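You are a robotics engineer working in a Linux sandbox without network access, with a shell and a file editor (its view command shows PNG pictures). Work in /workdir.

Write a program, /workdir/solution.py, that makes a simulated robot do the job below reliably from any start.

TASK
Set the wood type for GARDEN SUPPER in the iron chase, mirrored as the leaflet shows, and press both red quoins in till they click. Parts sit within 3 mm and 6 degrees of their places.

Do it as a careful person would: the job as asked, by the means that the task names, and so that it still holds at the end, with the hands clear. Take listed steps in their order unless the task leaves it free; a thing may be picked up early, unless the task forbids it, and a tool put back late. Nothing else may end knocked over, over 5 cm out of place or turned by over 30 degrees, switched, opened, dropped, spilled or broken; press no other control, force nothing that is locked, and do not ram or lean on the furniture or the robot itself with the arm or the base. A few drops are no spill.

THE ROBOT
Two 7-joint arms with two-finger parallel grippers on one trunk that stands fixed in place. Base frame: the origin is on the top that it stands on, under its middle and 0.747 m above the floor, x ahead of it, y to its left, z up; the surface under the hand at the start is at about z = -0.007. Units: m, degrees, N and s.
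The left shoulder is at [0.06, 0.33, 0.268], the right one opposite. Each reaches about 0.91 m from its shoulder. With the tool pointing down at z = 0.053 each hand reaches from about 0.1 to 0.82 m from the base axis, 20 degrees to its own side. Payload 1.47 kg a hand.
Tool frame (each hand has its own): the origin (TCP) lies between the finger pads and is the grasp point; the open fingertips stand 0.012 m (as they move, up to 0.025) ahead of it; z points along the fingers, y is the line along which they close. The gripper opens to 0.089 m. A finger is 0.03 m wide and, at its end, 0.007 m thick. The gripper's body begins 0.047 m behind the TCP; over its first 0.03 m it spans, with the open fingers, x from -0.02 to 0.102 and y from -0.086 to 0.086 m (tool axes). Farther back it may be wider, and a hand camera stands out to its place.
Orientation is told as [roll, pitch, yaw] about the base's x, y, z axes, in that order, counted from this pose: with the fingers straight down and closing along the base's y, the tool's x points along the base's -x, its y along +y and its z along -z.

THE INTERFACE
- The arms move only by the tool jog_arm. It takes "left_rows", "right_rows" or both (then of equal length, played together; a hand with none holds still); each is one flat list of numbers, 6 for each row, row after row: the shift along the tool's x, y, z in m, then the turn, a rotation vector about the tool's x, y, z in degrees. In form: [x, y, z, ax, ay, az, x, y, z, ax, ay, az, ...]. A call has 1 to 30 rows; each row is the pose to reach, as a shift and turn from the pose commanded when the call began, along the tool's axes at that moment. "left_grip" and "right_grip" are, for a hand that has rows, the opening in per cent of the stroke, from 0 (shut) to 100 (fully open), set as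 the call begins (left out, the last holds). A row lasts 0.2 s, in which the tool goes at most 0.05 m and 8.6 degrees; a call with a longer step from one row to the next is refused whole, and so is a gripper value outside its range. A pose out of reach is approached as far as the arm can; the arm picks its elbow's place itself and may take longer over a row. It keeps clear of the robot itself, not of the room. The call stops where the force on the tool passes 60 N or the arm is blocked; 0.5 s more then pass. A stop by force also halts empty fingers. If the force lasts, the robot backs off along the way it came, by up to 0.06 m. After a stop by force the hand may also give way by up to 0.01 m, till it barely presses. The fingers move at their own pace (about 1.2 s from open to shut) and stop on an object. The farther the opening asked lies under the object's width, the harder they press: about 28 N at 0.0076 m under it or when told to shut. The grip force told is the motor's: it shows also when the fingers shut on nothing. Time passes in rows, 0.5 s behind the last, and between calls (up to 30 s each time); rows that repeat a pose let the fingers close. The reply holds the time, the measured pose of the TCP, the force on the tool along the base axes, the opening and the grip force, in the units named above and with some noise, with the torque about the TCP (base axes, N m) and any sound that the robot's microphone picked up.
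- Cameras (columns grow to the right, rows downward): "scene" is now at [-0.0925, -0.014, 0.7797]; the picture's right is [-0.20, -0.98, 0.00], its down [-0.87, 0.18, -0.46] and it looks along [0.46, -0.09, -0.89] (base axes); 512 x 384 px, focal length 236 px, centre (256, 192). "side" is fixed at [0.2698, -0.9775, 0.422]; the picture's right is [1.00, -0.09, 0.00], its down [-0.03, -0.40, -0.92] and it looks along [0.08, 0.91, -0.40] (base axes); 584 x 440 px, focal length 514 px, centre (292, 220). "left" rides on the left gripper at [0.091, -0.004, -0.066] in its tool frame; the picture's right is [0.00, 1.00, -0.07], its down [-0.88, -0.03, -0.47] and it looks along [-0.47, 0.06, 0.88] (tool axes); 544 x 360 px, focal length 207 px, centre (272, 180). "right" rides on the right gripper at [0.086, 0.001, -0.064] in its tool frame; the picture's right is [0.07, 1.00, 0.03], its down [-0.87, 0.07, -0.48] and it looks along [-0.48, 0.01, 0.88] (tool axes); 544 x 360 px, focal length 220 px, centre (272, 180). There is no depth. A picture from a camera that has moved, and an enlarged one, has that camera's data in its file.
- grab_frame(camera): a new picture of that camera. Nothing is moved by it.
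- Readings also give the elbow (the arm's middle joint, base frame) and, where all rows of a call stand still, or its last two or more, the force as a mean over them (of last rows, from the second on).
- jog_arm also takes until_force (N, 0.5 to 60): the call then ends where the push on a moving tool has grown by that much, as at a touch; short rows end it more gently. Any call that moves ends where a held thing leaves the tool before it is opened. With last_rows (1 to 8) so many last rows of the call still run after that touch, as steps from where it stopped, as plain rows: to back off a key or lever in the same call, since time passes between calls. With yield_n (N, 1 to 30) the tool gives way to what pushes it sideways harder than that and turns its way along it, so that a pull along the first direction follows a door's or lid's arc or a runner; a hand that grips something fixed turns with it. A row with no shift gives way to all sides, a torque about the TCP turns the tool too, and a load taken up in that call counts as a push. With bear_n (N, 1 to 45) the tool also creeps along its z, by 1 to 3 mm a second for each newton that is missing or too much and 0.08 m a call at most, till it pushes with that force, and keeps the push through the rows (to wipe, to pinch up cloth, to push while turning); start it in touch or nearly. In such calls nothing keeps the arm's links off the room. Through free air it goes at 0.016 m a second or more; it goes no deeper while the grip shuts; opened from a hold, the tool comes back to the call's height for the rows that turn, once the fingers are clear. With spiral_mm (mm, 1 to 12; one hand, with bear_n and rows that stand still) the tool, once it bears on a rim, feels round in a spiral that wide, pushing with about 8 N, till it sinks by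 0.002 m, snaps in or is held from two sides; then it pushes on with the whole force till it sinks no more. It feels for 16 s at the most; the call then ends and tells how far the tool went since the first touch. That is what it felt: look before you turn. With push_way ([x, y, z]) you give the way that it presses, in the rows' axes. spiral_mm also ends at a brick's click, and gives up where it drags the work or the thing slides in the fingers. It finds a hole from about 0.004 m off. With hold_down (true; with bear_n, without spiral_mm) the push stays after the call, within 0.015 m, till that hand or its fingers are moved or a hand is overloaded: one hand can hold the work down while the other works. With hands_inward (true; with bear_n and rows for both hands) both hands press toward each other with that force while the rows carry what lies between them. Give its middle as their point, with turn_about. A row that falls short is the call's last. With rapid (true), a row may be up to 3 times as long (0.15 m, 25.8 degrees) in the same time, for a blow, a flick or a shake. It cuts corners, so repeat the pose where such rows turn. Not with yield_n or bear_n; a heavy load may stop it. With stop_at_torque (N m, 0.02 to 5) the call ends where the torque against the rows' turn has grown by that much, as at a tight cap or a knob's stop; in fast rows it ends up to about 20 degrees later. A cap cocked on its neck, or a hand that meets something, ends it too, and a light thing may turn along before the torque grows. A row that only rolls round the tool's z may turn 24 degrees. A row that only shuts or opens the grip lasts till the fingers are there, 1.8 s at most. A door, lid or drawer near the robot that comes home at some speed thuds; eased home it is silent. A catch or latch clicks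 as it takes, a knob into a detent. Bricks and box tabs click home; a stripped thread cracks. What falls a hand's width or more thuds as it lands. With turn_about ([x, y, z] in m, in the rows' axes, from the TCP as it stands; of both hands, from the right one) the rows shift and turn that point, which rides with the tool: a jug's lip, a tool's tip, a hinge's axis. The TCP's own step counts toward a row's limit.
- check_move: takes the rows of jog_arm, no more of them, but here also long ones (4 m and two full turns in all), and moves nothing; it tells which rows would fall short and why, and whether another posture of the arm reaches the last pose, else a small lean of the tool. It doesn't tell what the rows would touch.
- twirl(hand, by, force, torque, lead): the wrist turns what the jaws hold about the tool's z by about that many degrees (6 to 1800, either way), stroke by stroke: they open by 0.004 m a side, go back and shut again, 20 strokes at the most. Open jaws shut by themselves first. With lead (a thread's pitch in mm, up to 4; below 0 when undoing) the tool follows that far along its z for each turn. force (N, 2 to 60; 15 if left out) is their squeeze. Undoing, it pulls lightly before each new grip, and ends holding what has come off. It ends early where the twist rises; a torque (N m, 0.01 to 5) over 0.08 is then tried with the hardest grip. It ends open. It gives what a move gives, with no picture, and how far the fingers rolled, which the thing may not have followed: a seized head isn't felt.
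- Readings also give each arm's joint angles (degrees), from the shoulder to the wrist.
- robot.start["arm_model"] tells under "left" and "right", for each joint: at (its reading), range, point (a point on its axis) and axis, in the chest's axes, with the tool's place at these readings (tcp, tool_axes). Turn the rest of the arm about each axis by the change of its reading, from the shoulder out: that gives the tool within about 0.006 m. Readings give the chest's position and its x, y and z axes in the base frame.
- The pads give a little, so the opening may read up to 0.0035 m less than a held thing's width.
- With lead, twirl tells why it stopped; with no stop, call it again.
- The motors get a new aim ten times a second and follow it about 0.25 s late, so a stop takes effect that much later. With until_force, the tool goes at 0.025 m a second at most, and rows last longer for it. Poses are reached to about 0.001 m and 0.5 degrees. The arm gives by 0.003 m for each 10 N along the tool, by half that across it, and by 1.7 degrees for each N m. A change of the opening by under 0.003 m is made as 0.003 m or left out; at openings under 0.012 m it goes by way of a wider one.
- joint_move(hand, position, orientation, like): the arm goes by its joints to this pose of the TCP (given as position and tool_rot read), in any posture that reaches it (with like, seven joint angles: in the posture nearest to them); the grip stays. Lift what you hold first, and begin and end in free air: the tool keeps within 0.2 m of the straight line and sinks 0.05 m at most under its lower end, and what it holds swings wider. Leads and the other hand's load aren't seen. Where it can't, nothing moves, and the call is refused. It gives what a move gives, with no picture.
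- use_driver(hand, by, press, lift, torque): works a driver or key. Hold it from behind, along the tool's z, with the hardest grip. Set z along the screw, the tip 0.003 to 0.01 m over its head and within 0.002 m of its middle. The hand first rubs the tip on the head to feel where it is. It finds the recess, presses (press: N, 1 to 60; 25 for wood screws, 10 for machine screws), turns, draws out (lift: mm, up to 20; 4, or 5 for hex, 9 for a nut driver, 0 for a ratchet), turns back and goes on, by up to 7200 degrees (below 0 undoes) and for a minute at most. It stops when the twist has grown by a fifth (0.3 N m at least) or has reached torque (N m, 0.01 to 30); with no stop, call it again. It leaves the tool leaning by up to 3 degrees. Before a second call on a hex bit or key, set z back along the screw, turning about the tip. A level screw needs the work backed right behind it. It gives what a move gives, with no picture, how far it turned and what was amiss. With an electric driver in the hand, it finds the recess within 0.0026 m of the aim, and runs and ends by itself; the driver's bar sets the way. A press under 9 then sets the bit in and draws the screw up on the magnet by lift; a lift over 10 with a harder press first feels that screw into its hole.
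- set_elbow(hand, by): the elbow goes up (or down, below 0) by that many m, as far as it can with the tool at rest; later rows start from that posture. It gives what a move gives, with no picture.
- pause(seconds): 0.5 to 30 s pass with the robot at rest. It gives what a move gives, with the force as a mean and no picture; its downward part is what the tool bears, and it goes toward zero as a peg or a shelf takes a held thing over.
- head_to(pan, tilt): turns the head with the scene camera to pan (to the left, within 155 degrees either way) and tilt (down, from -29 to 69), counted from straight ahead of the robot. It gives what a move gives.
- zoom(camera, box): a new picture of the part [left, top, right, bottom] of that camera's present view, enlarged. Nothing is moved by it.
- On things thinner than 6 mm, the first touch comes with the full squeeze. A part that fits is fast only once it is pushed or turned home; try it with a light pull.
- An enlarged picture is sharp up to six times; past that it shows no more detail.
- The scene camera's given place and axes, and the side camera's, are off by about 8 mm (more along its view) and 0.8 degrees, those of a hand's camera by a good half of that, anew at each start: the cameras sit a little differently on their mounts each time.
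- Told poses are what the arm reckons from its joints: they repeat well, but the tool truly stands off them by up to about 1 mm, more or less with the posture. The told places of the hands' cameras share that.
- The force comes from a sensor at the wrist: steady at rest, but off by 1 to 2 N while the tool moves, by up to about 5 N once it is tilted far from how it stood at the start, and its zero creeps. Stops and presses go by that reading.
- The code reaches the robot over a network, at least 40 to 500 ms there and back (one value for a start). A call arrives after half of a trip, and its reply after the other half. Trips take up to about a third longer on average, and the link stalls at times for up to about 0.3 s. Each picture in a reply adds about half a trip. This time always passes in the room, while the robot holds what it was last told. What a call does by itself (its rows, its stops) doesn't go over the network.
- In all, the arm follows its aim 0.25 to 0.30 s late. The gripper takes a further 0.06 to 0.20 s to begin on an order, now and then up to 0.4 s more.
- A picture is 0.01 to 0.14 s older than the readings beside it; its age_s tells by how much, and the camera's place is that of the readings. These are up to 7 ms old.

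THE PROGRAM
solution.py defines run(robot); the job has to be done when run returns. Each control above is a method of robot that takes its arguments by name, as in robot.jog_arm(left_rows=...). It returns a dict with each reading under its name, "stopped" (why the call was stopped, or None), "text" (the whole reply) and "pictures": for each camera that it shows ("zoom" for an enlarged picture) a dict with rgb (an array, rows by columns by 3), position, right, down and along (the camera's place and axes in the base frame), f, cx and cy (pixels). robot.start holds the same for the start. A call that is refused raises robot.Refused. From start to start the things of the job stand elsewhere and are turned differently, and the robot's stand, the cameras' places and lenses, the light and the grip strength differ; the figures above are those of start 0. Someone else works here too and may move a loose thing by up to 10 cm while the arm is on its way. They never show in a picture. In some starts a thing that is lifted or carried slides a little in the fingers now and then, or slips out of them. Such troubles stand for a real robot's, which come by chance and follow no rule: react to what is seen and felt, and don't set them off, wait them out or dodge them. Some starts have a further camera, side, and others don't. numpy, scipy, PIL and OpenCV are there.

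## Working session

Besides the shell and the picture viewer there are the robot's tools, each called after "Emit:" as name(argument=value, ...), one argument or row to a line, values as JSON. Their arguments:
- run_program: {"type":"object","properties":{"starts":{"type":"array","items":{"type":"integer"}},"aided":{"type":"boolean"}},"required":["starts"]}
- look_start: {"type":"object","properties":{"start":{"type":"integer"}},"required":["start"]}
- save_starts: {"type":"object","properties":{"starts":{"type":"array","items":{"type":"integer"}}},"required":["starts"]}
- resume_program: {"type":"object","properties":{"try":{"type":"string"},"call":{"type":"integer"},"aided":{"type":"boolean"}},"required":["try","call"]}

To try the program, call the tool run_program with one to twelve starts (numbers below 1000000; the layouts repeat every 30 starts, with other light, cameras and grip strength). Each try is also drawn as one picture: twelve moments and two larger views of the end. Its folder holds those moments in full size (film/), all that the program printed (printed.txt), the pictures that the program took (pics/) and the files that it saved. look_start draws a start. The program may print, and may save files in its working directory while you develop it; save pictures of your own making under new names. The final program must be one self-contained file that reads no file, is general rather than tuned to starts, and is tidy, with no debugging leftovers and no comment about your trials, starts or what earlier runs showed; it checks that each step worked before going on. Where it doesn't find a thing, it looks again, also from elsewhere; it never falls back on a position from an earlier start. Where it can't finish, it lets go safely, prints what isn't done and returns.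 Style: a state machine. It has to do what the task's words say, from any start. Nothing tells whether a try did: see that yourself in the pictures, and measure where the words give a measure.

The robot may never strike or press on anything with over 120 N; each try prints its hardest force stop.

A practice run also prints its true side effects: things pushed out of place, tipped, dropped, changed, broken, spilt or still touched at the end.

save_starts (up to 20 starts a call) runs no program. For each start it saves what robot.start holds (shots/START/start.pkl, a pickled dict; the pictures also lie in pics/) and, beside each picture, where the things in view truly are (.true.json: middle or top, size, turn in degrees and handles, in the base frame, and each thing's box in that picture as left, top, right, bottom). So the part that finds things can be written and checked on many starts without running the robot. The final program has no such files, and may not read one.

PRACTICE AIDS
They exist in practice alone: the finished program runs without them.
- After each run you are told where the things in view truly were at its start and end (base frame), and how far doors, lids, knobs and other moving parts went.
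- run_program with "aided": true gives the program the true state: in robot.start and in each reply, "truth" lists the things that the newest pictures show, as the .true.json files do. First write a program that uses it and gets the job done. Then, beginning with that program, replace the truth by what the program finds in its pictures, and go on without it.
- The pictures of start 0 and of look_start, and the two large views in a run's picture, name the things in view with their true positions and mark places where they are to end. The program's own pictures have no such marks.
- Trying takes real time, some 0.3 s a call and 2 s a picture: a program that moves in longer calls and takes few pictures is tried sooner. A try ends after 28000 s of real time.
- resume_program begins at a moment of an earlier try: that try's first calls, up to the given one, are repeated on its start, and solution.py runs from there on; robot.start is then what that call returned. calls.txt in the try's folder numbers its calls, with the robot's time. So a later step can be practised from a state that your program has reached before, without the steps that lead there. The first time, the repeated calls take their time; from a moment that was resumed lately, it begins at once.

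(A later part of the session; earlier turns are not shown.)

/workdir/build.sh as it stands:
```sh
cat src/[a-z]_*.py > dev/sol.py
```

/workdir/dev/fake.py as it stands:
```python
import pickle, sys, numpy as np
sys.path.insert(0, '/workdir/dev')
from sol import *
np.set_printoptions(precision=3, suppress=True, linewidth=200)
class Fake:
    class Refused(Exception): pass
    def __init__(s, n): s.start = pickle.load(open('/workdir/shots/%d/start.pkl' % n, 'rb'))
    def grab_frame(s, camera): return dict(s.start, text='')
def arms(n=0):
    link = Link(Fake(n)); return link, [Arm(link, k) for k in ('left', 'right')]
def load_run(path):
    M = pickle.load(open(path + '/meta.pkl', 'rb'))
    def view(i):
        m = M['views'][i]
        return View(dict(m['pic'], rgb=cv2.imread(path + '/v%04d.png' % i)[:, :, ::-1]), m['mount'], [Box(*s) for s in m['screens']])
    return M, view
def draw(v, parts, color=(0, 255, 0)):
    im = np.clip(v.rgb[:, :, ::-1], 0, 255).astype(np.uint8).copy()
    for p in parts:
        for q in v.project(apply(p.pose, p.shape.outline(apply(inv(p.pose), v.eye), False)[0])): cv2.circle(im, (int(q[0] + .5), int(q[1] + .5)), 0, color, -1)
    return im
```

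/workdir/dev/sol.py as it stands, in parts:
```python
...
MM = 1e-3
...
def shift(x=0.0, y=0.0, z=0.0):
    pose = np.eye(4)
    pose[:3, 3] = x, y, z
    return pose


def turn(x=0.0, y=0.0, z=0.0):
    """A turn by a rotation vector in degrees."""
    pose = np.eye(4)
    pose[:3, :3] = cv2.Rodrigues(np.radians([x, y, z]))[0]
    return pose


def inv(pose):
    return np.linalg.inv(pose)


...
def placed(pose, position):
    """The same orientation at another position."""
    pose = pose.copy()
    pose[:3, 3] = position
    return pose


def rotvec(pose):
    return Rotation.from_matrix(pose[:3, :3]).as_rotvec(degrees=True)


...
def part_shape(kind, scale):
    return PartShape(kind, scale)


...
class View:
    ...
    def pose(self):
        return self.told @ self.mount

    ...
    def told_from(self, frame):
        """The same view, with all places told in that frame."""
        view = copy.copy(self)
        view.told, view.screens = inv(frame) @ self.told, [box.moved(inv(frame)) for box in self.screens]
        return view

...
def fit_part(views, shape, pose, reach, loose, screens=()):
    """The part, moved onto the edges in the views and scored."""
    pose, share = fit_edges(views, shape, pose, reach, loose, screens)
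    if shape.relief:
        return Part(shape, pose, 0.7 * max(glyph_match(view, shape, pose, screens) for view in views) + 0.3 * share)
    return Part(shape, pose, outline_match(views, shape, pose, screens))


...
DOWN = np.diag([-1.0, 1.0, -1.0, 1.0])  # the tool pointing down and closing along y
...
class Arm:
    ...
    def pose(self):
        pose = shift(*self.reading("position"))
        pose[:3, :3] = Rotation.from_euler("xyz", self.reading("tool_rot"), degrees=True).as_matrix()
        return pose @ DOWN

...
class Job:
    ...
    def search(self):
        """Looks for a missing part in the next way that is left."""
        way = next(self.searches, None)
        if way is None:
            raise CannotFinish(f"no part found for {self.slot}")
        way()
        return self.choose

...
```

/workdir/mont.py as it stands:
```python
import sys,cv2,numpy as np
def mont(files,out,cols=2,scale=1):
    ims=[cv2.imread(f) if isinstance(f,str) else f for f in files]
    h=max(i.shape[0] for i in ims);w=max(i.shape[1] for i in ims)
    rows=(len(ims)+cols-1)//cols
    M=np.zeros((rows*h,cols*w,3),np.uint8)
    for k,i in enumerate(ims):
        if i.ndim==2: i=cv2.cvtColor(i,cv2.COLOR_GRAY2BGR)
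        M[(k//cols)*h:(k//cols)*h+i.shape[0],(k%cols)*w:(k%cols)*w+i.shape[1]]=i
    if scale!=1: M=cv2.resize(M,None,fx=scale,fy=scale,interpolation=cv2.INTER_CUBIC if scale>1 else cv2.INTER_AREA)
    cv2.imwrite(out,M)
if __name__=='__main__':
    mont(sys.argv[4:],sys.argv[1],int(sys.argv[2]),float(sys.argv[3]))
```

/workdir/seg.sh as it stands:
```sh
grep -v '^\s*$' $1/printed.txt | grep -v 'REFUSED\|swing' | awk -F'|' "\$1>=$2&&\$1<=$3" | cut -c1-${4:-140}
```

```bash
cd /workdir; python3 mont.py /tmp/m.png 3 0.9 runs/035_start106/v0738.png runs/035_start106/v0741.png runs/035_start106/v0807.png runs/035_start106/v0909.png runs/035_start106/v0918.png runs/035_start106/v0952.png 2>&1 | tail -2; ls runs/035_start106/v07[34]* runs/035_start106/v09[01]*
```

```text
          ^^^^^^^
AttributeError: 'NoneType' object has no attribute 'shape'
runs/035_start106/v0733.png
runs/035_start106/v0735.png
runs/035_start106/v0738.png
runs/035_start106/v0739.png
runs/035_start106/v0741.png
runs/035_start106/v0903.png
runs/035_start106/v0906.png
runs/035_start106/v0908.png
runs/035_start106/v0909.png
runs/035_start106/v0911.png
runs/035_start106/v0913.png
runs/035_start106/v0915.png
runs/035_start106/v0916.png
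runs/035_start106/v0918.png
```

```bash
cd /workdir; grep -E ' cal |  chase ' runs/035_start106/printed.txt | cut -c1-100 | head -40; python3 mont.py /tmp/m.png 3 0.9 runs/035_start106/v0738.png runs/035_start106/v0739.png runs/035_start106/v0741.png runs/035_start106/v0909.png runs/035_start106/v0911.png runs/035_start106/v0918.png
```

```text
22|28 cal left 0.9639 [322.1  89.6  -2. ] -96.68
35|51 cal right 0.9612 [321.4  90.6   1.3] -96.54
95|196   chase True [322.3  89.2  -0.8] -96.65 share 0.62 HIGH 0.92
153|308   chase True [322.  90.  -1.] -96.78 share 0.82
204|406   chase True [321.1  90.    0.5] -96.47 share 0.58 HIGH 0.98
232|467   chase True [321.5  90.5  -1.6] -96.78 share 0.88
247|499   chase True [321.9  89.9  -1.1] -96.69 share 0.84
274|547   chase True [322.   89.8  -1.4] -96.67 share 0.81 HIGH 0.94
296|582   chase True [321.8  89.6  -1.6] -96.81 share 0.88
318|615   chase True [321.9  89.9  -1.8] -96.81 share 0.89
334|644   chase True [321.7  90.7   1. ] -96.52 share 0.82
348|669   chase True [321.2  90.5   1.4] -96.53 share 0.97
374|716   chase True [321.6  88.3   1.6] -96.85 share 0.79 HIGH 0.95
381|726   chase True [321.8  88.4   1.6] -96.84 share 0.72 HIGH 0.92
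398|760   chase True [322.4  88.9  -0.3] -96.66 share 0.65 HIGH 0.96
415|795   chase True [322.   89.4  -1.7] -96.64 share 1.00
445|846   chase True [320.5  90.5  -0.6] -96.52 share 0.58 HIGH 0.97
468|886   chase True [322.2  89.6  -1.5] -96.82 share 0.90
486|919   chase True [321.6  90.6   0.9] -96.51 share 0.82 HIGH 0.76
500|949   chase True [321.4  90.6   1.2] -96.54 share 0.97
524|995   chase True [322.   89.6  -1.1] -96.76 share 0.90
539|1015   chase True [322.6  90.2  -0.5] -96.73 share 0.90
561|1057   chase True [322.4  90.1  -0.8] -96.72 share 0.93
605|1130   chase True [322.4  90.   -1. ] -96.70 share 0.94
627|1174   chase True [321.7  89.4  -1.1] -96.61 share 0.92
649|1210   chase True [322.3  89.7  -1.4] -96.75 share 0.95
684|1276   chase True [321.5  90.3  -1.8] -96.79 share 0.86
691|1283   chase True [322.4  88.9  -1.4] -96.66 share 0.67 HIGH 0.85
711|1353   chase True [321.4  90.6   0.9] -96.51 share 0.81 HIGH 0.90
725|1374   chase True [321.5  90.7   1.1] -96.55 share 0.99
741|1402   chase True [324.1  88.4   1.8] -96.97 share 0.71 HIGH 0.76
775|1463   chase True [322.8  87.7   2.1] -96.70 share 0.71 HIGH 0.91
782|1472   chase True [322.4  88.7   0.5] -96.69 share 0.70 HIGH 0.72
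807|1530   chase True [322.5  89.2  -0.8] -96.74 share 0.45 HIGH 0.89
831|1573   chase True [320.8  89.4  -1.2] -96.67 share 0.96
854|1610   chase True [321.7  90.3   0.2] -96.57 share 0.62 HIGH 0.87
895|1686   chase True [321.8  90.5   1.1] -96.52 share 0.98
911|1711   chase True [323.1  90.6   1.3] -96.80 share 0.60 HIGH 0.95
918|1720   chase True [323.   89.3  -0.1] -96.73 share 0.75 HIGH 0.83
925|1728   chase True [322.8  89.5  -0.4] -96.78 share 0.63 HIGH 1.00
```

View /tmp/m.png

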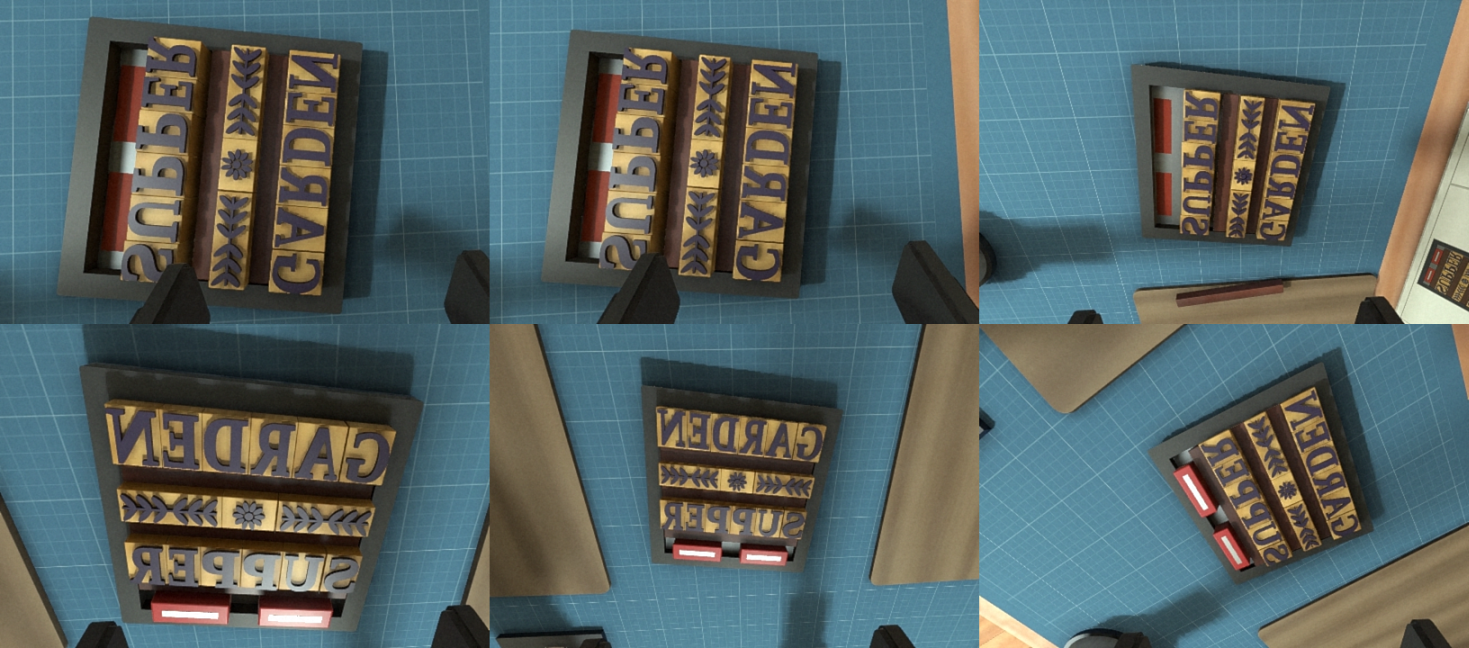

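```bash
cd /workdir; sh seg.sh runs/035_start104 310 450 150 | grep -v REFUSED | head -60; grep ' cal ' runs/035_start104/printed.txt; cat src/g_plan.py
```

```text
313|671 LOOK strip (row 4, place 1) -> None
315|690   around [262.4   5. ] []
315|690   CHECK_FORME
320|710   chase True [325.6 -18.9   5.3] -81.45 share 0.99
320|710   sits N True 0.81 [-0.6  0.2  0.3] [-1.6  3.5 -0. ]
320|710   sits E True 0.84 [-0.1  0.7  0.2] [ 0.6 -0.9  0.1]
320|710   sits D True 0.85 [-0.6  0.5 -0. ] [-0.  -0.2  0.3]
320|710   sits R True 0.84 [-0.8  0.5 -0.1] [-0.5 -0.9 -0.3]
320|710   sits A True 0.85 [-1.9  0.3  0. ] [-0.7  2.5  0.9]
320|710   sits G True 0.85 [-1.4  0.3  0.2] [-0.8 -0.1 -0.4]
320|710   sits leaf True 0.85 [-0.9 -3.  -0.3] [-0.4  1.7  0.2]
320|710   sits daisy True 0.89 [-0.5 -3.4 -0.5] [-0.9 -1.4 -0. ]
320|710   sits leaf True 0.85 [-0.6 -3.3 -0.4] [-0.4 -1.1 -0.5]
324|717 LOOK strip (row 4, place 1) -> strip 0.94 [468 -50   2] yaw72 tilt0
329|734   pick left cost 1.2 lean 0 open 7.0 w 13.2/13.1 -> lift
334|743   grip False score 0.88 1 [ 0.9  0.4 -3. ] [0.4 1.6 0.4] tip 2.1 at 1 2
334|743   PUT_ASIDE
347|770 LOOK strip (row 4, place 1) -> strip 0.96 [362 121   2] yaw0 tilt0
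352|783   pick left cost 0.9 lean 0 open 7.0 w 13.2/13.1 -> lift
357|794   grip False score 0.88 1 [ 0.3  0.2 -2.1] [0.5 1.8 0.4] tip 2.5 at 0 2
357|794   PUT_ASIDE
370|821 LOOK strip (row 4, place 1) -> strip 0.89 [361 121   2] yaw1 tilt0
375|835   pick left cost 0.9 lean 0 open 7.0 w 13.2/13.1 -> lift
380|846   grip False score 0.85 1 [ 1.   0.7 -2.7] [0.5 2.3 0.5] tip 1.7 at 1 3
380|846   PUT_ASIDE
393|873 LOOK strip (row 4, place 1) -> strip 0.91 [361 121   2] yaw0 tilt0
398|887   pick left cost 0.9 lean 0 open 7.0 w 13.2/13.1 -> lift
403|899   grip False score 0.90 1 [ 1.4  0.3 -1.9] [0.3 1.6 0.4] tip 2.8 at 1 2
403|899   PUT_ASIDE
416|926 LOOK strip (row 4, place 1) -> strip 0.96 [362 121   2] yaw0 tilt0
421|941   pick left cost 0.9 lean 0 open 7.0 w 13.2/13.1 -> lift
426|952   grip True score 0.98 1 [ 0.1 -0.2  0.4] [ 0.9 -0.2  0.1] tip 5.6 at 0 1
427|952   chase True [325.6 -18.7   5. ] -81.34 share 0.94
429|960   slide True [ -0.8 -20.8   9.4] [-0.4  0.3 -0.3]
431|964   leave [ -0.2 -21.1   0.7] [-1.2  0.2 -0.1]
435|970   sits strip True 0.87 [ -0.1 -20.8   0. ] [ 0.   0.  -0.1]
444|988   push True [-7.9  6.5][-0.1 -0.2] [-6.8  6.5][-1.8 -0.1]* [-11.2   6.6][0.4 0. ] 2.9
450|1001   chase True [325.5 -19.1   5.1] -81.42 share 0.99
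450|1001   sits strip True 0.97 [-0.9  1.1 -0.4] [ 0.  0. -0.]
20|29 cal left 0.9355 [325.8 -18.7   5.2] -81.43
33|56 cal right 0.9351 [326.3 -18.6   5.2] -81.33


# ---------------------------------------------------------------- choosing a grasp

TIPPING = 48                            # degrees at which a strip falls from its narrow side onto its broad one
LEAST_DEPTH = 3 * MM                    # by which the fingertips have to reach down a part's sides


class Grasp:
    """A way to take a part.

    `pose` is the part's pose, `grip` the tool's pose in the part's frame and `width` the size between the pads.
    With `rest`, the part can't be set from this grasp and is first put down elsewhere, turned that way up.
    """

    def __init__(self, part, pose, frame, along, height, lean=0, rest=None):
        self.part, self.shape, self.pose, self.rest = part, part.shape, pose, rest
        box = part.shape.bounds.reframed(frame)
        self.width = 2 * box.half[1]
        self.grip = (box.pose @ shift(along, 0, height - box.half[2]) @ turn(y=lean) @ DOWN
                     @ shift(z=-tip_length(self.width)))
        self.cost = abs(lean) / 40
        self.arm = self.opening = None

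    @property
    def tool(self):
        return self.pose @ self.grip

    @property
    def progress(self):
        """How the part ends up: -1 upside down, 0 on its side, 1 upright, 2 in its slot."""
        return 2 if self.rest is None else self.rest[2, 2]

    @property
    def fingertips(self):
        """The corners of the fingertips, in the part's frame."""
        return apply(self.grip, grid((-1, 1), (-1, 1), [1]) * (FINGER_HALF_WIDTH, self.width / 2, tip_length(self.width)))

    @property
    def depth(self):
        """How far the fingertips reach down the sides of the part's body."""
        up = resting_frames(self.pose)[0][:3, 2]
        return self.shape.half @ abs(up) - (self.fingertips @ up).min()

    @property
    def load(self):
        """The held part, in the tool frame."""
        return self.shape.bounds.moved(inv(self.grip))


def setting_grasps(part, slot):
    """Grasps from above that leave the fingers clear of all else in the chase."""
    half = part.shape.half
    if part.kind == "strip":
        quarter, height, spots = 0, 2 * half[2] - 6 * MM, (0, 12, -12, 24, -24)
    elif part.kind == "quoin":
        quarter, height, spots = 90, slot.rim + 1.8 * MM, (0, 3, -3)
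    else:
        least = max(0, (FINGER_HALF_WIDTH - half[0]) / MM + 3)
        quarter, height, spots = 0, slot.rim + 1.3 * MM, (least, least + 3) + (10, -8) * (part.kind == "leaf")
    for pose in [part.pose, part.pose @ turn(z=180)][:1 + part.shape.reversible]:
        for (rank, spot), side in itertools.product(enumerate(spots), (1, -1)):
            grasp = Grasp(part, pose, turn(z=quarter + 90 - 90 * side), side * spot * MM, height)
            grasp.cost += 0.15 * rank
            yield grasp


def moving_grasps(part):
    """Grasps for putting a part down elsewhere; one that lies on another face is turned toward upright."""
    for frame, lean, roll in itertools.product(resting_frames(part.pose), range(-30, 61, 15), (0, 90, -90)):
        half, up = part.shape.bounds.reframed(frame).half, frame[2, 2]
        rest = turn(y=roll) @ inv(frame)
        if half[1] > 0.035 or not -30 <= lean + roll <= 60 or (roll and rest[2, 2] < up + 0.5):
            continue
        lowest = [3 * MM + FINGER_HALF_WIDTH * abs(np.sin(np.radians(angle))) for angle in (lean, lean + roll)]
        if roll:
            spots = [(np.sign(roll) * (half[0] - max(lowest[1], half[0] - 6 * MM)), max(lowest[0], half[2] - 6 * MM))]
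        elif part.kind == "strip":
            spots = [(k * 20 * MM, max(lowest[0], 2 * half[2] - 6 * MM)) for k in (0, 1, -1, 2, -2)]
        else:
            top = 2 * half[2] - part.shape.relief * (up > 0.5)
            heights = np.maximum(lowest[0], (0.8 * half[2], top - 5.5 * MM, top - LEAST_DEPTH))
            spots = [(k * max(half[0] - 12 * MM, 9 * MM), height) for height in heights for k in (0, 1, -1)]
        for rank, (along, height) in enumerate(spots):
            grasp = Grasp(part, part.pose, frame, along, height, lean, rest)
            grasp.cost += 0.3 * (rank > 0) + 1.5 * (grasp.depth < 5 * MM)
            yield grasp


def tipping_grasp(grasp):
    """The grasp that a hand has on the very top of a strip that stands on its narrow side, to lay it flat."""
    along, height = inv(grasp.grip)[0, 3], 2 * grasp.shape.half[1] - LEAST_DEPTH
    tipping = Grasp(grasp.part, None, turn(x=90), along, height, rest=turn(x=TIPPING - 90))
    tipping.arm, tipping.opening, tipping.pose = grasp.arm, grasp.opening, grasp.arm.pose @ inv(tipping.grip)
    return tipping


def reach_cost(bench, arm, pose):
    """How awkward a tool pose is for an arm; None if it is out of reach."""
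    joints = arm.solve(pose) if norm(pose[:3, 3] - arm.shoulder) < 0.8 else None
    if joints is None:
        return None
    gap = min(bench.forearm_gap(arm, joints), bench.clearance(pose, WRIST, bench.obstacles(arm)))
    if gap < 0:
        return None
    return (max(0, 1 - arm.slack(joints) / 12) + max(0, 1 - gap / 0.05) + 2 * norm(pose[:2, 3] - arm.shoulder[:2])
            + 0.25 * (arm not in bench.at_work))


def feasible_grasps(bench, part, grasps, failed, slot=None):
    """Those of the grasps that are clear and in reach, each with its arm and opening; the best first."""
    things, found = bench.things(without=part), []
    for grasp in grasps:
        tool, rooms = grasp.tool, []
        for gap in (7 * MM, 4.5 * MM, 2.5 * MM):
            spheres = hand_spheres(grasp.width + 2 * gap)
            rooms.append((min(gap, bench.clearance(tool, spheres, things + bench.fixtures)), gap))
        room, gap = max(rooms)
        if room < 0.8 * MM:
            continue
        spheres = hand_spheres(grasp.width + 2 * gap)
        body_room = bench.clearance(tool, spheres[spheres[:, 3] > 0], bench.fixtures)
        cost = grasp.cost + 2 * max(0, 1 - room / (5 * MM)) + 2 * max(0, 1 - body_room / 0.03)
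        poses = [tool, tool @ shift(z=-0.05)] + ([bench.chase @ slot.pose @ grasp.grip] if slot else [])
        for arm in bench.arms:
            costs = list(itertools.takewhile(lambda c: c is not None, (reach_cost(bench, arm, pose) for pose in poses)))
            if len(costs) == len(poses):
                option = copy.copy(grasp)
                option.arm, option.opening = arm, grasp.width + 2 * gap
                option.cost = cost + max(costs) + 3 * sum(
                    one is arm and apart(pose, tool) < 0.02 and angle_between(pose, tool) < 10 for one, pose in failed)
                found.append(option)
    return sorted(found, key=lambda grasp: grasp.cost - 5 * grasp.progress)


def moving_grasp(bench, part, failed):
    """The best grasp for putting a part down elsewhere, or None."""
    return next(iter(feasible_grasps(bench, part, moving_grasps(part), failed)), None)


def choose_grasp(bench, part, slot, failed):
    """The grasp that brings a part nearer to its slot, or None."""
    if part.upright and part.kind == slot.kind and part not in bench.strays():
        direct = feasible_grasps(bench, part, setting_grasps(part, slot), failed, slot)
        if direct and direct[0].cost < 5:
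            return direct[0]
    return moving_grasp(bench, part, failed)


def resting_places(bench, grasp, overview):
    """Poses where a held part can be put down; first those from which it can well be taken on toward a slot."""
    slot, others = next(slot for slot in bench.slots if slot.kind == grasp.shape.kind), []
    for pose in itertools.islice(free_poses(bench, grasp, overview), 48):
        part = Part(grasp.shape, levelled(pose) if slot.kind == "strip" else pose, 1.0)
        onward = choose_grasp(bench, part, slot, [])
        cost = onward.cost if onward and onward.progress > part.pose[2, 2] + 0.5 else np.inf
        if cost < 2.2:
            yield pose
        else:
            others.append((cost, pose))
    yield from (pose for _, pose in sorted(others, key=lambda other: other[0]))


def free_poses(bench, grasp, overview):
    """Poses of a held part on free, even ground that the hand can bring it to; the best first."""
    arm, boxes = grasp.arm, bench.things() + bench.fixtures + bench.clutter
    spots = grid(np.arange(0.16, 0.5, 0.02), bench.chase[1, 3] + np.arange(-0.34, 0.35, 0.02), [bench.table])
    handiness = 3 * abs(norm(spots[:, :2] - arm.shoulder[:2]) - 0.38) + norm(spots - arm.pose[:3, 3])
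    body = grid(np.linspace(-1, 1, 7), (-1, 1), (-1, 1)) * (grasp.shape.half + 5 * MM)
    spheres = hand_spheres(grasp.width + 12 * MM)
    spheres[:, 3] += np.where(spheres[:, 3] > 0, 8 * MM, 2 * MM)
    options = []
    for yaw in range(0, 360, 30):
        rest = turn(z=yaw) @ grasp.rest
        hand = apply(rest @ grasp.grip, spheres[:, :3])[:, 2] - spheres[:, 3] - 0.1 * MM
        rest = shift(z=-min(*hand, *apply(rest, grasp.shape.bounds.corners())[:, 2])) @ rest
        points = spots[:, None] + apply(rest, body) * (1, 1, 0)
        room = np.min([box.distance(points + (0, 0, 8 * MM)) for box in boxes], axis=(0, 2))
        uneven = np.ptp(woodness(overview.sample(overview.project(points)), 1.0), axis=1)
        costs = (4 * np.maximum(0, 1 - room / 0.04) ** 2 + 3 * np.maximum(0, uneven - 0.2) + handiness
                 + angle_between(rest @ grasp.grip, arm.pose) / 1000)
        options += [(costs[norm(spots - spot).argmin()], shift(*spot) @ rest)
                    for _, spot in best_places((room > 4 * MM) / costs[None], spots, 10, 0.045)]
    for _, pose in sorted(options, key=lambda option: option[0]):
        tool = pose @ grasp.grip
        if bench.clearance(tool, spheres, boxes) > 0:
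            cost, drawn_back = reach_cost(bench, arm, tool), arm.solve(tool @ shift(z=-0.05))
            if cost is not None and cost < 2 and drawn_back is not None and drawn_back[3] < MOST_FOLD:
                yield pose
```

```bash
cd /workdir; python3 mont.py /tmp/m.png 3 0.9 runs/035_start104/v0334.png runs/035_start104/v0357.png runs/035_start104/v0380.png runs/035_start104/v0403.png runs/035_start104/v0426.png runs/035_start104/v0427.png; cat dev/grun.py
```

```text
import re,glob,sys; sys.path.insert(0,'/workdir/dev')
from fake import *
from multiprocessing import Pool
def cases(pat):
    out=[]
    for d in sorted(glob.glob('/workdir/runs/'+pat)):
        kind=None; k=0
        for l in open(d+'/printed.txt'):
            m=re.search(r'LOOK .*-> (\S+) ',l)
            if m: kind=m[1]
            m=re.search(r'^(\d+).*grip (\w+) score (\S+) (\d+) \[(.*?)\] \[(.*?)\] tip (\S+) at (\S+)',l)
            if m and kind in GLYPHS and k<12:
                k+=1; dl=np.array(m[5].split(),float); out.append(dict(d=d,n=int(m[1]),kind=kind,dl=dl,tip=float(m[7])+abs(float(m[6].split()[1]))*.26,at=float(m[8])))
    return out
def work(c):
    M,view=load_run(c['d']); v=view(c['n']); a,b=v.screens[:2]; sh=part_shape(c['kind'],M['scale'])
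    tool=placed(a.pose,(a.pose[:3,3]+b.pose[:3,3])/2)@shift(z=0.1-a.half[2]); tipl=2*a.half[2]-0.1-MM
    v=v.told_from(tool); best=None
    for yaw in (0,180):
        meant=shift((c['at']-c['dl'][0])*MM,0,tipl+(c['tip']-c['dl'][2])*MM-sh.half[2])@DOWN@turn(z=yaw)
        f=fit_part([v],sh,meant,3*MM,(4,1,3,1,6,1))
        if not best or f.score>best[0].score: best=f,meant
    meant=best[1]; fits=[]
    for x, z, pitch in sorted(grid((0, -4, 4, -8, 8), (0, -3, 3), (0, -8, 8)), key=norm):
        guess = shift(x * MM, 0, z * MM + 0.02) @ turn(y=pitch) @ shift(z=-0.02) @ meant
        fits.append(fit_part([v], sh, guess, 3 * MM, (4, 1, 3, 1, 6, 1)))
        if fits[-1].score > 0.78: break
    seen = max(fits, key=lambda fit: fit.score - 0.012 * norm((fit.pose - meant)[:3, 3]) / MM)
    return [seen.score,len(fits),*(seen.pose-meant)[:3,3]*1e3]
if __name__=='__main__':
    C=cases(sys.argv[1]); R=np.array(Pool(2).map(work,C))
    for d in sorted({c['d'] for c in C}):
        r=R[[c['d']==d for c in C]]; print(d[-11:],len(r),np.median(r,axis=0),r[:,0].min().round(2),abs(r[:,2:]).max(axis=0))
```

View /tmp/m.png

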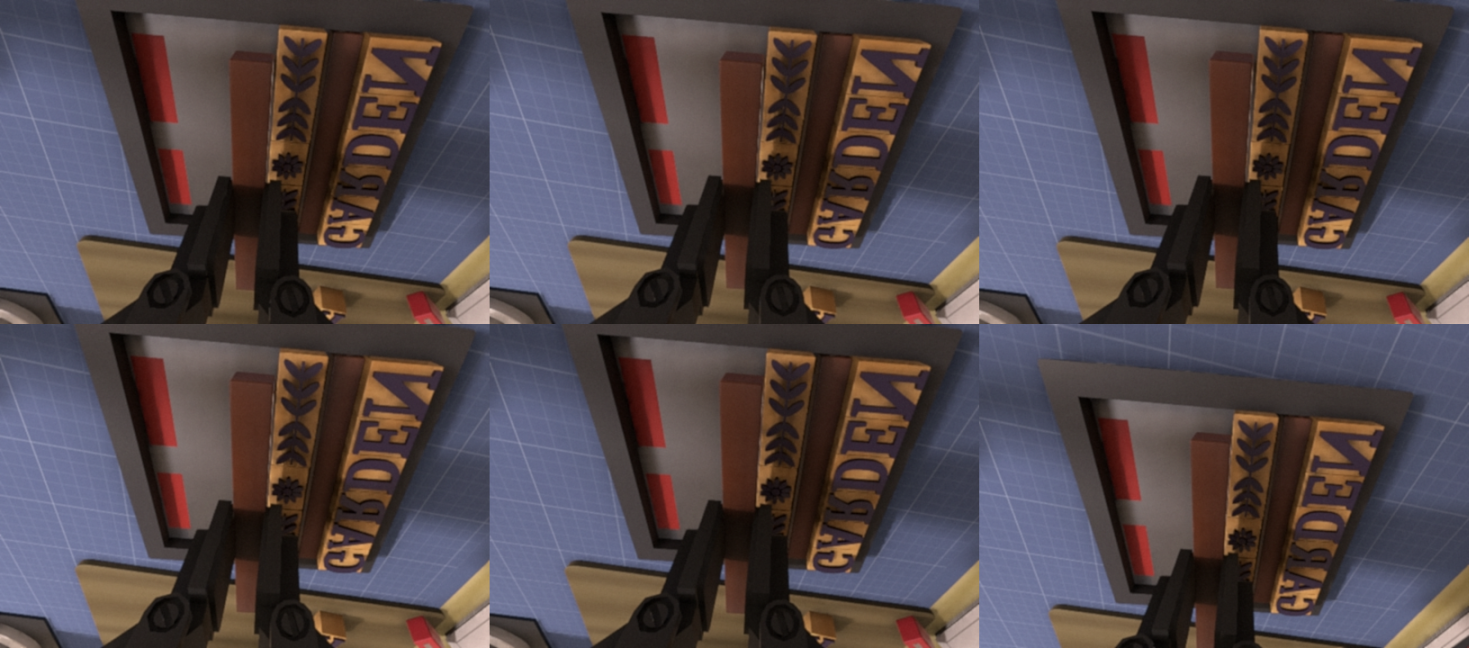

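```bash
cd /workdir; grep -n "^def \|^class " src/c_view.py src/d_find.py; sed -n '/^def fit_edges/,/^def [a-z_]*(/p' src/c_view.py | head -90; sed -n '/^def fit_part/,/^def /p' src/d_find.py
```

```text
src/c_view.py:5:def redness(rgb):
src/c_view.py:9:def woodness(rgb, shade_proof=0.55):
src/c_view.py:14:class View:
src/c_view.py:79:class Edges:
src/c_view.py:118:def fit_edges(views, shape, pose, reach, loose, screens=()):
src/c_view.py:151:def _edge_equations(view, edge, pose):
src/c_view.py:164:def outline_match(views, shape, pose, screens=()):
src/c_view.py:174:def edge_maps(view, point, slack):
src/c_view.py:191:def sweep(views, boxes, offsets, slack):
src/c_view.py:211:def best_places(scores, offsets, count, spacing):
src/c_view.py:221:def split_size(pose):
src/c_view.py:227:def red_patches(view, z, smallest, largest):
src/c_view.py:246:def find_chase(view, shape, z, contents=()):
src/c_view.py:268:def fit_chase(view, shape, guess, contents):
src/c_view.py:277:def follow_chase(view, shape, last, contents):
src/c_view.py:285:def search_chase(view, shape, last, contents):
src/c_view.py:296:def calibrate(views, shape, z):
src/c_view.py:325:def find_leaflet(view, chase, table):
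src/d_find.py:5:class Part:
src/d_find.py:28:def distinct(parts):
src/d_find.py:36:def level_map(view, z, step):
src/d_find.py:46:def peaks(values, width, least, most):
src/d_find.py:56:def glyph_templates(slope):
src/d_find.py:78:def glyph_guesses(view, point, normal, scale):
src/d_find.py:103:def glyph_match(view, shape, pose, screens=()):
src/d_find.py:117:def fit_part(views, shape, pose, reach, loose, screens=()):
src/d_find.py:125:def best_of(parts, least=-1.0):
src/d_find.py:129:def body_colours(views, shape, pose):
src/d_find.py:134:def identify_block(view, point, normals, scale):
src/d_find.py:154:def confirm_block(views, view, block):
src/d_find.py:173:def find_blocks(view, ground, scale):
src/d_find.py:190:def strip_guesses(view, ground, scale):
src/d_find.py:224:def fit_strip(views, shape, guess, ground):
src/d_find.py:242:def stripe_seen(view, shape, pose):
src/d_find.py:252:def find_quoins(views, ground, scale):
src/d_find.py:272:def fit_tumbled(views, shape, poses, offsets, count, spacing, screens):
src/d_find.py:280:def fit_body(views, shape, pose, screens):
src/d_find.py:285:def ink_share(views, shape, pose, screens):
src/d_find.py:294:def find_tumbled(views, shape, middle, radius, grounds, known):
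src/d_find.py:326:def rescored(views, part):
src/d_find.py:332:def find_parts(views, ground, scale, strips=()):
def fit_edges(views, shape, pose, reach, loose, screens=()):
    """Moves a shape onto the edges in the views, from up to `reach` metres off.

    `loose` tells how far each unknown may be off: x, y, z (mm) and turns about them (degrees), then,
    if given, the size (per cent) and the camera's mount (mm, degrees), which is set in the views.
    Returns the pose, which includes any change of size, and the share of the outline found there.
    """
    spread = np.zeros(13)
    spread[:len(loose)] = loose
    spread *= [MM] * 3 + [np.pi / 180] * 3 + [0.01] + [MM] * 3 + [np.pi / 180] * 3
    gone = np.zeros(13)
    for part in (1, 1, 0.7, 0.5, 0.3, 0.15, 0, 0):
        reaches = [max(2.0, part * reach / view.pixel_size(pose[:3, 3])) for view in views]
        edges = [Edges(view, shape, pose, r, screens) for view, r in zip(views, reaches)]
        for _ in range(3):
            matrix, pull = np.eye(13), -gone
            for view, edge, r in zip(views, edges, reaches):
                slopes, misses = _edge_equations(view, edge, pose)
                slopes = slopes * spread
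                weights = edge.found / (1 + (misses / (0.25 * r)) ** 2) / (0.5 * r) ** 2
                matrix = matrix + slopes.T @ (slopes * weights[:, None])
                pull = pull - slopes.T @ (misses * weights)
            step = np.linalg.solve(matrix, pull)
            gone = gone + step
            step = step * spread
            grow = np.diag([1 + step[6]] * 3 + [1])
            pose = placed(turn(*np.degrees(step[3:6])) @ pose @ grow, pose[:3, 3] + step[:3])
            for view in views:
                view.mount = view.mount @ shift(*step[7:10]) @ turn(*np.degrees(step[10:]))
    hits = np.concatenate([Edges(view, shape, pose, 2.5, screens).hits() for view in views])
    return pose, hits.sum() / max(len(hits), 30)


def _edge_equations(view, edge, pose):
def fit_part(views, shape, pose, reach, loose, screens=()):
    """The part, moved onto the edges in the views and scored."""
    pose, share = fit_edges(views, shape, pose, reach, loose, screens)
    if shape.relief:
        return Part(shape, pose, 0.7 * max(glyph_match(view, shape, pose, screens) for view in views) + 0.3 * share)
    return Part(shape, pose, outline_match(views, shape, pose, screens))


def best_of(parts, least=-1.0):
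```

```bash
cd /workdir; cat > dev/gstrip.py <<'EOF'
import re,glob,sys; sys.path.insert(0,'/workdir/dev')
from fake import *
from multiprocessing import Pool
np.set_printoptions(precision=2,suppress=True,linewidth=200)
def cases(pat,kinds):
    out=[]
    for d in sorted(glob.glob('/workdir/runs/'+pat)):
        kind=None
        for l in open(d+'/printed.txt'):
            m=re.search(r'LOOK .*-> (\S+) ',l)
            if m: kind=m[1]
            m=re.search(r'^(\d+).*grip (\w+) score (\S+) (\d+) \[(.*?)\] \[(.*?)\] tip (\S+) at (\S+)',l)
            if m and kind in kinds:
                dl=np.array(m[5].split(),float); out.append(dict(d=d,n=int(m[1]),ok=m[2],sc=float(m[3]),kind=kind,dl=dl,tip=float(m[7])+abs(float(m[6].split()[1]))*.26,at=float(m[8])))
    return out
def work(c):
    M,view=load_run(c['d']); v=view(c['n']); a,b=v.screens[:2]; sh=part_shape(c['kind'],M['scale'])
    tool=placed(a.pose,(a.pose[:3,3]+b.pose[:3,3])/2)@shift(z=0.1-a.half[2]); tipl=2*a.half[2]-0.1-MM
    v=v.told_from(tool)
    meant=shift((c['at']-c['dl'][0])*MM,0,tipl+(c['tip']-c['dl'][2])*MM-sh.half[2])@DOWN@turn(z=90*(c['kind']=='quoin'))
    out=[]
    for reach in (3,1):
        f=fit_part([v],sh,meant,reach*MM,(4,1,3,1,6,1)); out.append([f.score,*(f.pose-meant)[:3,3]*1e3,rotvec(f.pose@inv(meant))[1]])
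    return out
if __name__=='__main__':
    C=cases(sys.argv[1],sys.argv[2:]); R=np.array(Pool(2).map(work,C))
    print(len(C),'median',np.median(R,axis=0),'std',R.std(axis=0),sep='\n')
    for c,r in zip(C,R):
        if abs(r[0]-r[1])[1:].max()>1.2 or c['ok']=='False': print(c['d'][-11:],c['n'],c['ok'],c['sc'],c['dl'],r[0],r[1])
EOF
sh build.sh; python3 dev/gstrip.py '03[145]*' strip; python3 dev/gstrip.py '03[145]*' quoin
```

```text
104
median
[[ 0.95 -0.38  0.09  0.34 -0.07]
 [ 0.95 -0.4   0.05  0.48 -0.08]]
std
[[0.07 0.68 0.23 1.07 0.82]
 [0.09 0.58 0.19 0.88 0.66]]
031_start37 345 True 0.86 [ 0.4 -0.2 -0.4] [ 0.86  0.76 -0.16 -0.33 -2.03] [ 0.91  0.88 -0.3   0.93 -0.84]
031_start58 453 True 0.94 [-1.4  0.2  1.2] [ 0.93 -1.81  0.2   1.21 -0.36] [ 0.62 -0.57  0.09  2.23 -1.74]
031_start59 377 True 1.0 [ 0.2  0.3 -1.5] [ 1.    0.4   0.28 -1.39 -1.1 ] [ 1.    0.39  0.11 -0.08 -0.05]
34_start101 668 False 0.95 [-0.7  0.4 -1. ] [ 0.95 -0.44  0.39 -0.35  2.52] [ 0.93 -0.36  0.19 -2.08  1.47]
34_start101 690 True 0.92 [-0.4  0.2  2.9] [ 0.92 -0.82  0.22  2.91  0.3 ] [ 0.85 -1.06 -0.03  1.07 -1.36]
034_start90 603 True 0.81 [-0.2  0.3  1.8] [ 0.81 -0.36  0.32  1.83 -0.01] [ 0.72 -0.43  0.06  3.4   0.77]
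034_start91 241 False 0.72 [ 0.   0.9 -1.1] [ 0.68 -0.58  0.95  0.12 -2.67] [ 0.6   0.93  0.51  0.75 -2.08]
034_start94 659 True 0.9 [ 0.5  0.4 -1.1] [ 0.9   0.97  0.42 -1.03 -0.79] [0.91 1.   0.26 0.36 0.45]
034_start96 324 True 0.86 [-0.3  0.1 -0.5] [ 0.86 -0.59  0.08 -0.46 -1.48] [ 1.   -0.49 -0.07  0.84 -0.3 ]
35_start103 350 True 0.96 [-0.1  0.3  1.5] [ 0.96 -0.2   0.26  1.4   0.62] [ 0.82 -0.41  0.4   2.97  0.87]
35_start104 334 False 0.88 [ 0.9  0.4 -3. ] [ 0.88  0.77  0.39 -2.94  1.62] [ 0.86 -0.7  -0.07 -0.36 -0.1 ]
35_start104 357 False 0.88 [ 0.3  0.2 -2.1] [ 0.88  0.61  0.24 -2.06  1.75] [ 0.88  0.62  0.25 -2.07  1.75]
35_start104 380 False 0.85 [ 1.   0.7 -2.7] [ 0.83  1.03  0.7  -2.69  2.34] [ 0.9  -0.96 -0.01  0.79  0.05]
35_start104 403 False 0.9 [ 1.4  0.3 -1.9] [ 0.89  1.81  0.33 -1.86  1.63] [ 0.84  0.53 -0.09  0.55  0.01]
35_start105 387 False 1.0 [-2.5  0.5 -2.7] [ 0.71  1.71  0.31 -1.94  2.22] [ 0.71  1.71  0.31 -1.93  2.22]
35_start106 347 True 0.88 [ 1.  -0.1 -1.2] [ 0.88  1.01 -0.14 -1.1  -0.92] [ 0.56 -0.92  0.05  0.84  1.82]
35_start107 359 True 0.96 [-0.8 -0.1  0.2] [ 0.71  0.31  0.43  3.03 -2.56] [ 0.96 -0.62 -0.06  0.32  0.17]
35_start109 441 True 0.92 [-1.4 -0.1  0.4] [ 0.78 -0.35 -0.3   1.76 -1.46] [ 0.79  0.11 -0.14  0.37 -0.51]
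35_start110 248 True 0.95 [-1.   0.4  0.3] [ 0.95 -1.05  0.38  0.28 -0.26] [ 0.85 -1.23  0.41  1.75 -1.43]
35_start110 390 True 0.97 [-1.2  0.4  1.1] [ 0.97 -1.45  0.35  1.15 -0.15] [ 0.79  0.35  0.23  1.76 -1.54]
35_start111 211 True 0.9 [ 0.3  0.4 -1.2] [ 0.91  0.64  0.37 -1.17  0.9 ] [ 0.9   0.01  0.01  0.57 -0.27]
35_start111 539 False 0.79 [ 0.5  0.3 -3.3] [ 0.69  0.95 -0.11 -0.64  0.98] [ 0.85 -0.13 -0.07  1.12 -0.06]
35_start112 254 True 0.79 [-0.9  0.3  3.1] [ 0.74 -0.86  0.36  3.58  0.49] [ 0.92 -0.58  0.31  2.14  0.67]
035_start97 376 True 0.8 [-1.2 -0.   1.4] [ 0.79 -1.31 -0.05  1.02 -1.72] [ 0.76 -1.23  0.21  2.33  0.91]
63
median
[[ 1.   -0.1  -0.02  0.97  2.39]
 [ 1.   -0.17 -0.02  0.88  2.25]]
std
[[0.11 0.75 0.22 1.02 1.63]
 [0.19 0.74 0.23 0.72 1.35]]
031_start14 593 True 0.92 [1.  0.1 3. ] [1.   0.34 0.01 3.81 3.13] [ 0.29  0.37  0.03 -0.14  0.23]
031_start58 706 True 0.83 [ 0.2 -0.2  2.1] [ 1.   -0.19 -0.1   2.86  3.25] [ 0.4  -0.45 -0.16  0.11  1.57]
034_start90 644 True 0.88 [ 0.1 -0.3  0.6] [0.75 1.1  0.18 0.42 0.18] [ 0.88 -0.38 -0.3   1.42 -0.67]
034_start91 656 True 0.78 [1.7 0.  3.6] [ 0.69  0.81  0.07  4.22 -6.65] [ 0.25  0.84  0.   -0.01  0.84]
034_start95 726 True 1.0 [ 1.3 -0.1  3.3] [ 1.    1.06 -0.13  4.15  1.18] [ 0.3   0.91 -0.13  0.3  -0.42]
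034_start98 586 True 0.75 [ 0.4 -0.4  0.7] [ 1.    0.13 -0.3   1.47  2.79] [ 0.6   0.6  -0.38 -0.44 -4.54]
35_start107 694 True 1.0 [-0.   0.3 -0.2] [ 0.75  0.46  0.21 -0.44 -3.39] [ 1.    0.17  0.2  -0.47  1.76]
35_start112 614 True 0.97 [-0.4  0.1  0.9] [ 0.97 -0.77  0.13  0.99  2.82] [ 0.95 -0.57  0.13  0.36  0.29]
```

```bash
cd /workdir; python3 - <<'EOF'
s=open('dev/gstrip.py').read()
s=s.replace("for reach in (3,1):\n        f=fit_part([v],sh,meant,reach*MM,(4,1,3,1,6,1))","for reach,loose in ((3,(4,1,3,1,6,1)),(2,(2,.3,.1,.1,.1,.2))):\n        f=fit_part([v],sh,meant@shift(z=-0.0*MM),reach*MM,loose)")
s=s.replace("abs(r[0]-r[1])[1:].max()>1.2","abs(r[0]-r[1])[1:].max()>1.6")
open('dev/gstrip.py','w').write(s)
EOF
python3 dev/gstrip.py '03[145]*' strip; sed -n 79,117p src/c_view.py; sed -n 164,173p src/c_view.py
```

```text
104
median
[[ 0.95 -0.38  0.09  0.34 -0.07]
 [ 0.89 -0.24  0.05  0.02  0.01]]
std
[[0.07 0.68 0.23 1.07 0.82]
 [0.11 0.59 0.19 0.03 0.04]]
031_start37 345 True 0.86 [ 0.4 -0.2 -0.4] [ 0.86  0.76 -0.16 -0.33 -2.03] [ 0.86  1.24 -0.27  0.02 -0.06]
34_start101 668 False 0.95 [-0.7  0.4 -1. ] [ 0.95 -0.44  0.39 -0.35  2.52] [ 0.71 -1.44  0.18 -0.01  0.  ]
34_start101 690 True 0.92 [-0.4  0.2  2.9] [ 0.92 -0.82  0.22  2.91  0.3 ] [ 0.55 -0.35 -0.12  0.02 -0.02]
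34_start102 360 True 0.98 [-0.2 -0.1  1.7] [ 0.97 -0.43 -0.11  1.67  0.26] [ 0.83 -0.15  0.08  0.02  0.  ]
34_start102 593 True 0.92 [0.5 0.1 1.7] [0.92 0.02 0.13 1.77 0.  ] [ 0.86  0.45  0.16  0.   -0.06]
034_start90 386 True 1.0 [-0.   0.1  1.8] [ 1.   -0.04  0.14  1.79 -0.03] [ 0.88  0.31  0.31  0.04 -0.03]
034_start90 603 True 0.81 [-0.2  0.3  1.8] [ 0.81 -0.36  0.32  1.83 -0.01] [ 0.66  0.    0.61  0.03 -0.01]
034_start91 241 False 0.72 [ 0.   0.9 -1.1] [ 0.68 -0.58  0.95  0.12 -2.67] [ 0.56 -1.91  0.4   0.02 -0.03]
034_start91 264 True 0.9 [ 0.1  0.5 -2.1] [ 0.9   0.19  0.51 -2.07  0.64] [ 0.74 -0.05  0.08  0.02  0.07]
034_start99 236 True 0.97 [-1.  -0.   1.8] [ 0.96 -0.96 -0.04  1.85 -0.09] [ 0.81 -0.39 -0.19  0.03 -0.01]
35_start104 334 False 0.88 [ 0.9  0.4 -3. ] [ 0.88  0.77  0.39 -2.94  1.62] [ 0.82 -0.78 -0.19 -0.02 -0.03]
35_start104 357 False 0.88 [ 0.3  0.2 -2.1] [ 0.88  0.61  0.24 -2.06  1.75] [ 0.83 -0.69 -0.14  0.01  0.03]
35_start104 380 False 0.85 [ 1.   0.7 -2.7] [ 0.83  1.03  0.7  -2.69  2.34] [ 0.73 -0.74  0.08  0.01  0.03]
35_start104 403 False 0.9 [ 1.4  0.3 -1.9] [ 0.89  1.81  0.33 -1.86  1.63] [ 0.84  0.68 -0.02  0.02  0.02]
35_start105 387 False 1.0 [-2.5  0.5 -2.7] [ 0.71  1.71  0.31 -1.94  2.22] [ 0.52 -0.19  0.3   0.01  0.01]
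35_start106 801 True 0.95 [-1.3  0.   2.5] [ 0.95 -1.56  0.05  2.56 -0.37] [ 0.59 -0.78 -0.25  0.01 -0.01]
35_start107 359 True 0.96 [-0.8 -0.1  0.2] [ 0.71  0.31  0.43  3.03 -2.56] [ 0.96 -0.61 -0.11  0.02  0.03]
35_start109 441 True 0.92 [-1.4 -0.1  0.4] [ 0.78 -0.35 -0.3   1.76 -1.46] [ 0.74  0.27 -0.1  -0.03 -0.06]
35_start111 539 False 0.79 [ 0.5  0.3 -3.3] [ 0.69  0.95 -0.11 -0.64  0.98] [ 0.62  0.27 -0.23  0.    0.03]
35_start112 254 True 0.79 [-0.9  0.3  3.1] [ 0.74 -0.86  0.36  3.58  0.49] [ 0.9  -0.48  0.2   0.03 -0.  ]
035_start97 376 True 0.8 [-1.2 -0.   1.4] [ 0.79 -1.31 -0.05  1.02 -1.72] [ 0.76 -1.04 -0.01 -0.    0.  ]
class Edges:
    """The picture's edges that lie nearest to the outline of a shape, searched within `reach` pixels."""

    def __init__(self, view, shape, pose, reach, screens=()):
        points, tangents, tones, lines = shape.outline(apply(inv(pose), view.eye), reach > 4)
        seen = view.shows(apply(pose, points), screens)
        self.points, self.tangents, self.tones, self.lines = points[seen], tangents[seen], tones[seen], lines[seen]
        pixels = view.project(apply(pose, self.points))
        along = unit(view.project(apply(pose, self.points + self.tangents * 1e-4)) - pixels)
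        self.normals = along[:, ::-1] * [1, -1]
        self.offsets, self.found = np.zeros(len(pixels)), np.zeros(len(pixels), bool)
        if len(pixels):
            self._search(view, pixels, along, reach)
        self.pixels = pixels + self.normals * self.offsets[:, None]

    def _search(self, view, pixels, along, reach):
        steps = np.arange(-np.ceil(2 * reach) - 2, np.ceil(2 * reach) + 3) / 2
        across = pixels[:, None] + steps[None, :, None] * self.normals[:, None]
        profile = np.mean([view.sample(across + k * along[:, None]) for k in (-1.5, 0, 1.5)], axis=0)
        profile = np.dstack([profile, -60 * woodness(profile, 0.8), -60 * woodness(profile, 0.4), 100 * redness(profile)])
        slope = profile[:, 2:] - profile[:, :-2]
        pooled, count = slope.copy(), np.ones(len(slope))
        for k in (-2, -1, 1, 2):
            same = np.roll(self.lines, k) == self.lines
            pooled += np.roll(slope, k, axis=0) * same[:, None, None]
            count += same
        strength = np.choose(self.tones[:, None], [norm(pooled[..., :3]), *np.moveaxis(pooled[..., 3:], -1, 0)])
        strength = strength / count[:, None]
        before, here, after = strength[:, :-2], strength[:, 1:-1], strength[:, 2:]
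        merit = ((here >= before) & (here > after)) * here * np.exp(-(steps[2:-2] / reach) ** 2 * 1.5)
        best = np.arange(len(merit)), merit.argmax(axis=1)
        bend = before[best] - 2 * here[best] + after[best] - 1e-6
        self.offsets = steps[2:-2][best[1]] + np.clip((before[best] - after[best]) / bend, -1, 1) / 4
        self.found = (merit[best] > 0) & (here[best] > 1.0 + 2.0 / np.sqrt(count))

    def hits(self, within=0.9):
        return self.found & (abs(self.offsets) < within)


def outline_match(views, shape, pose, screens=()):
    """The share of a shape's edges that the pictures show; a short edge counts as much as a long one."""
    shares = []
    for view in views:
        edges = Edges(view, shape, pose, 2.5, screens)
        hits = edges.hits(max(1.0, 0.35 * MM / view.pixel_size(pose[:3, 3])))
        shares += [hits[edges.lines == line].mean() for line in set(edges.lines) if (edges.lines == line).sum() > 2]
    return sum(shares) / max(len(shares), 4 * len(views))
```

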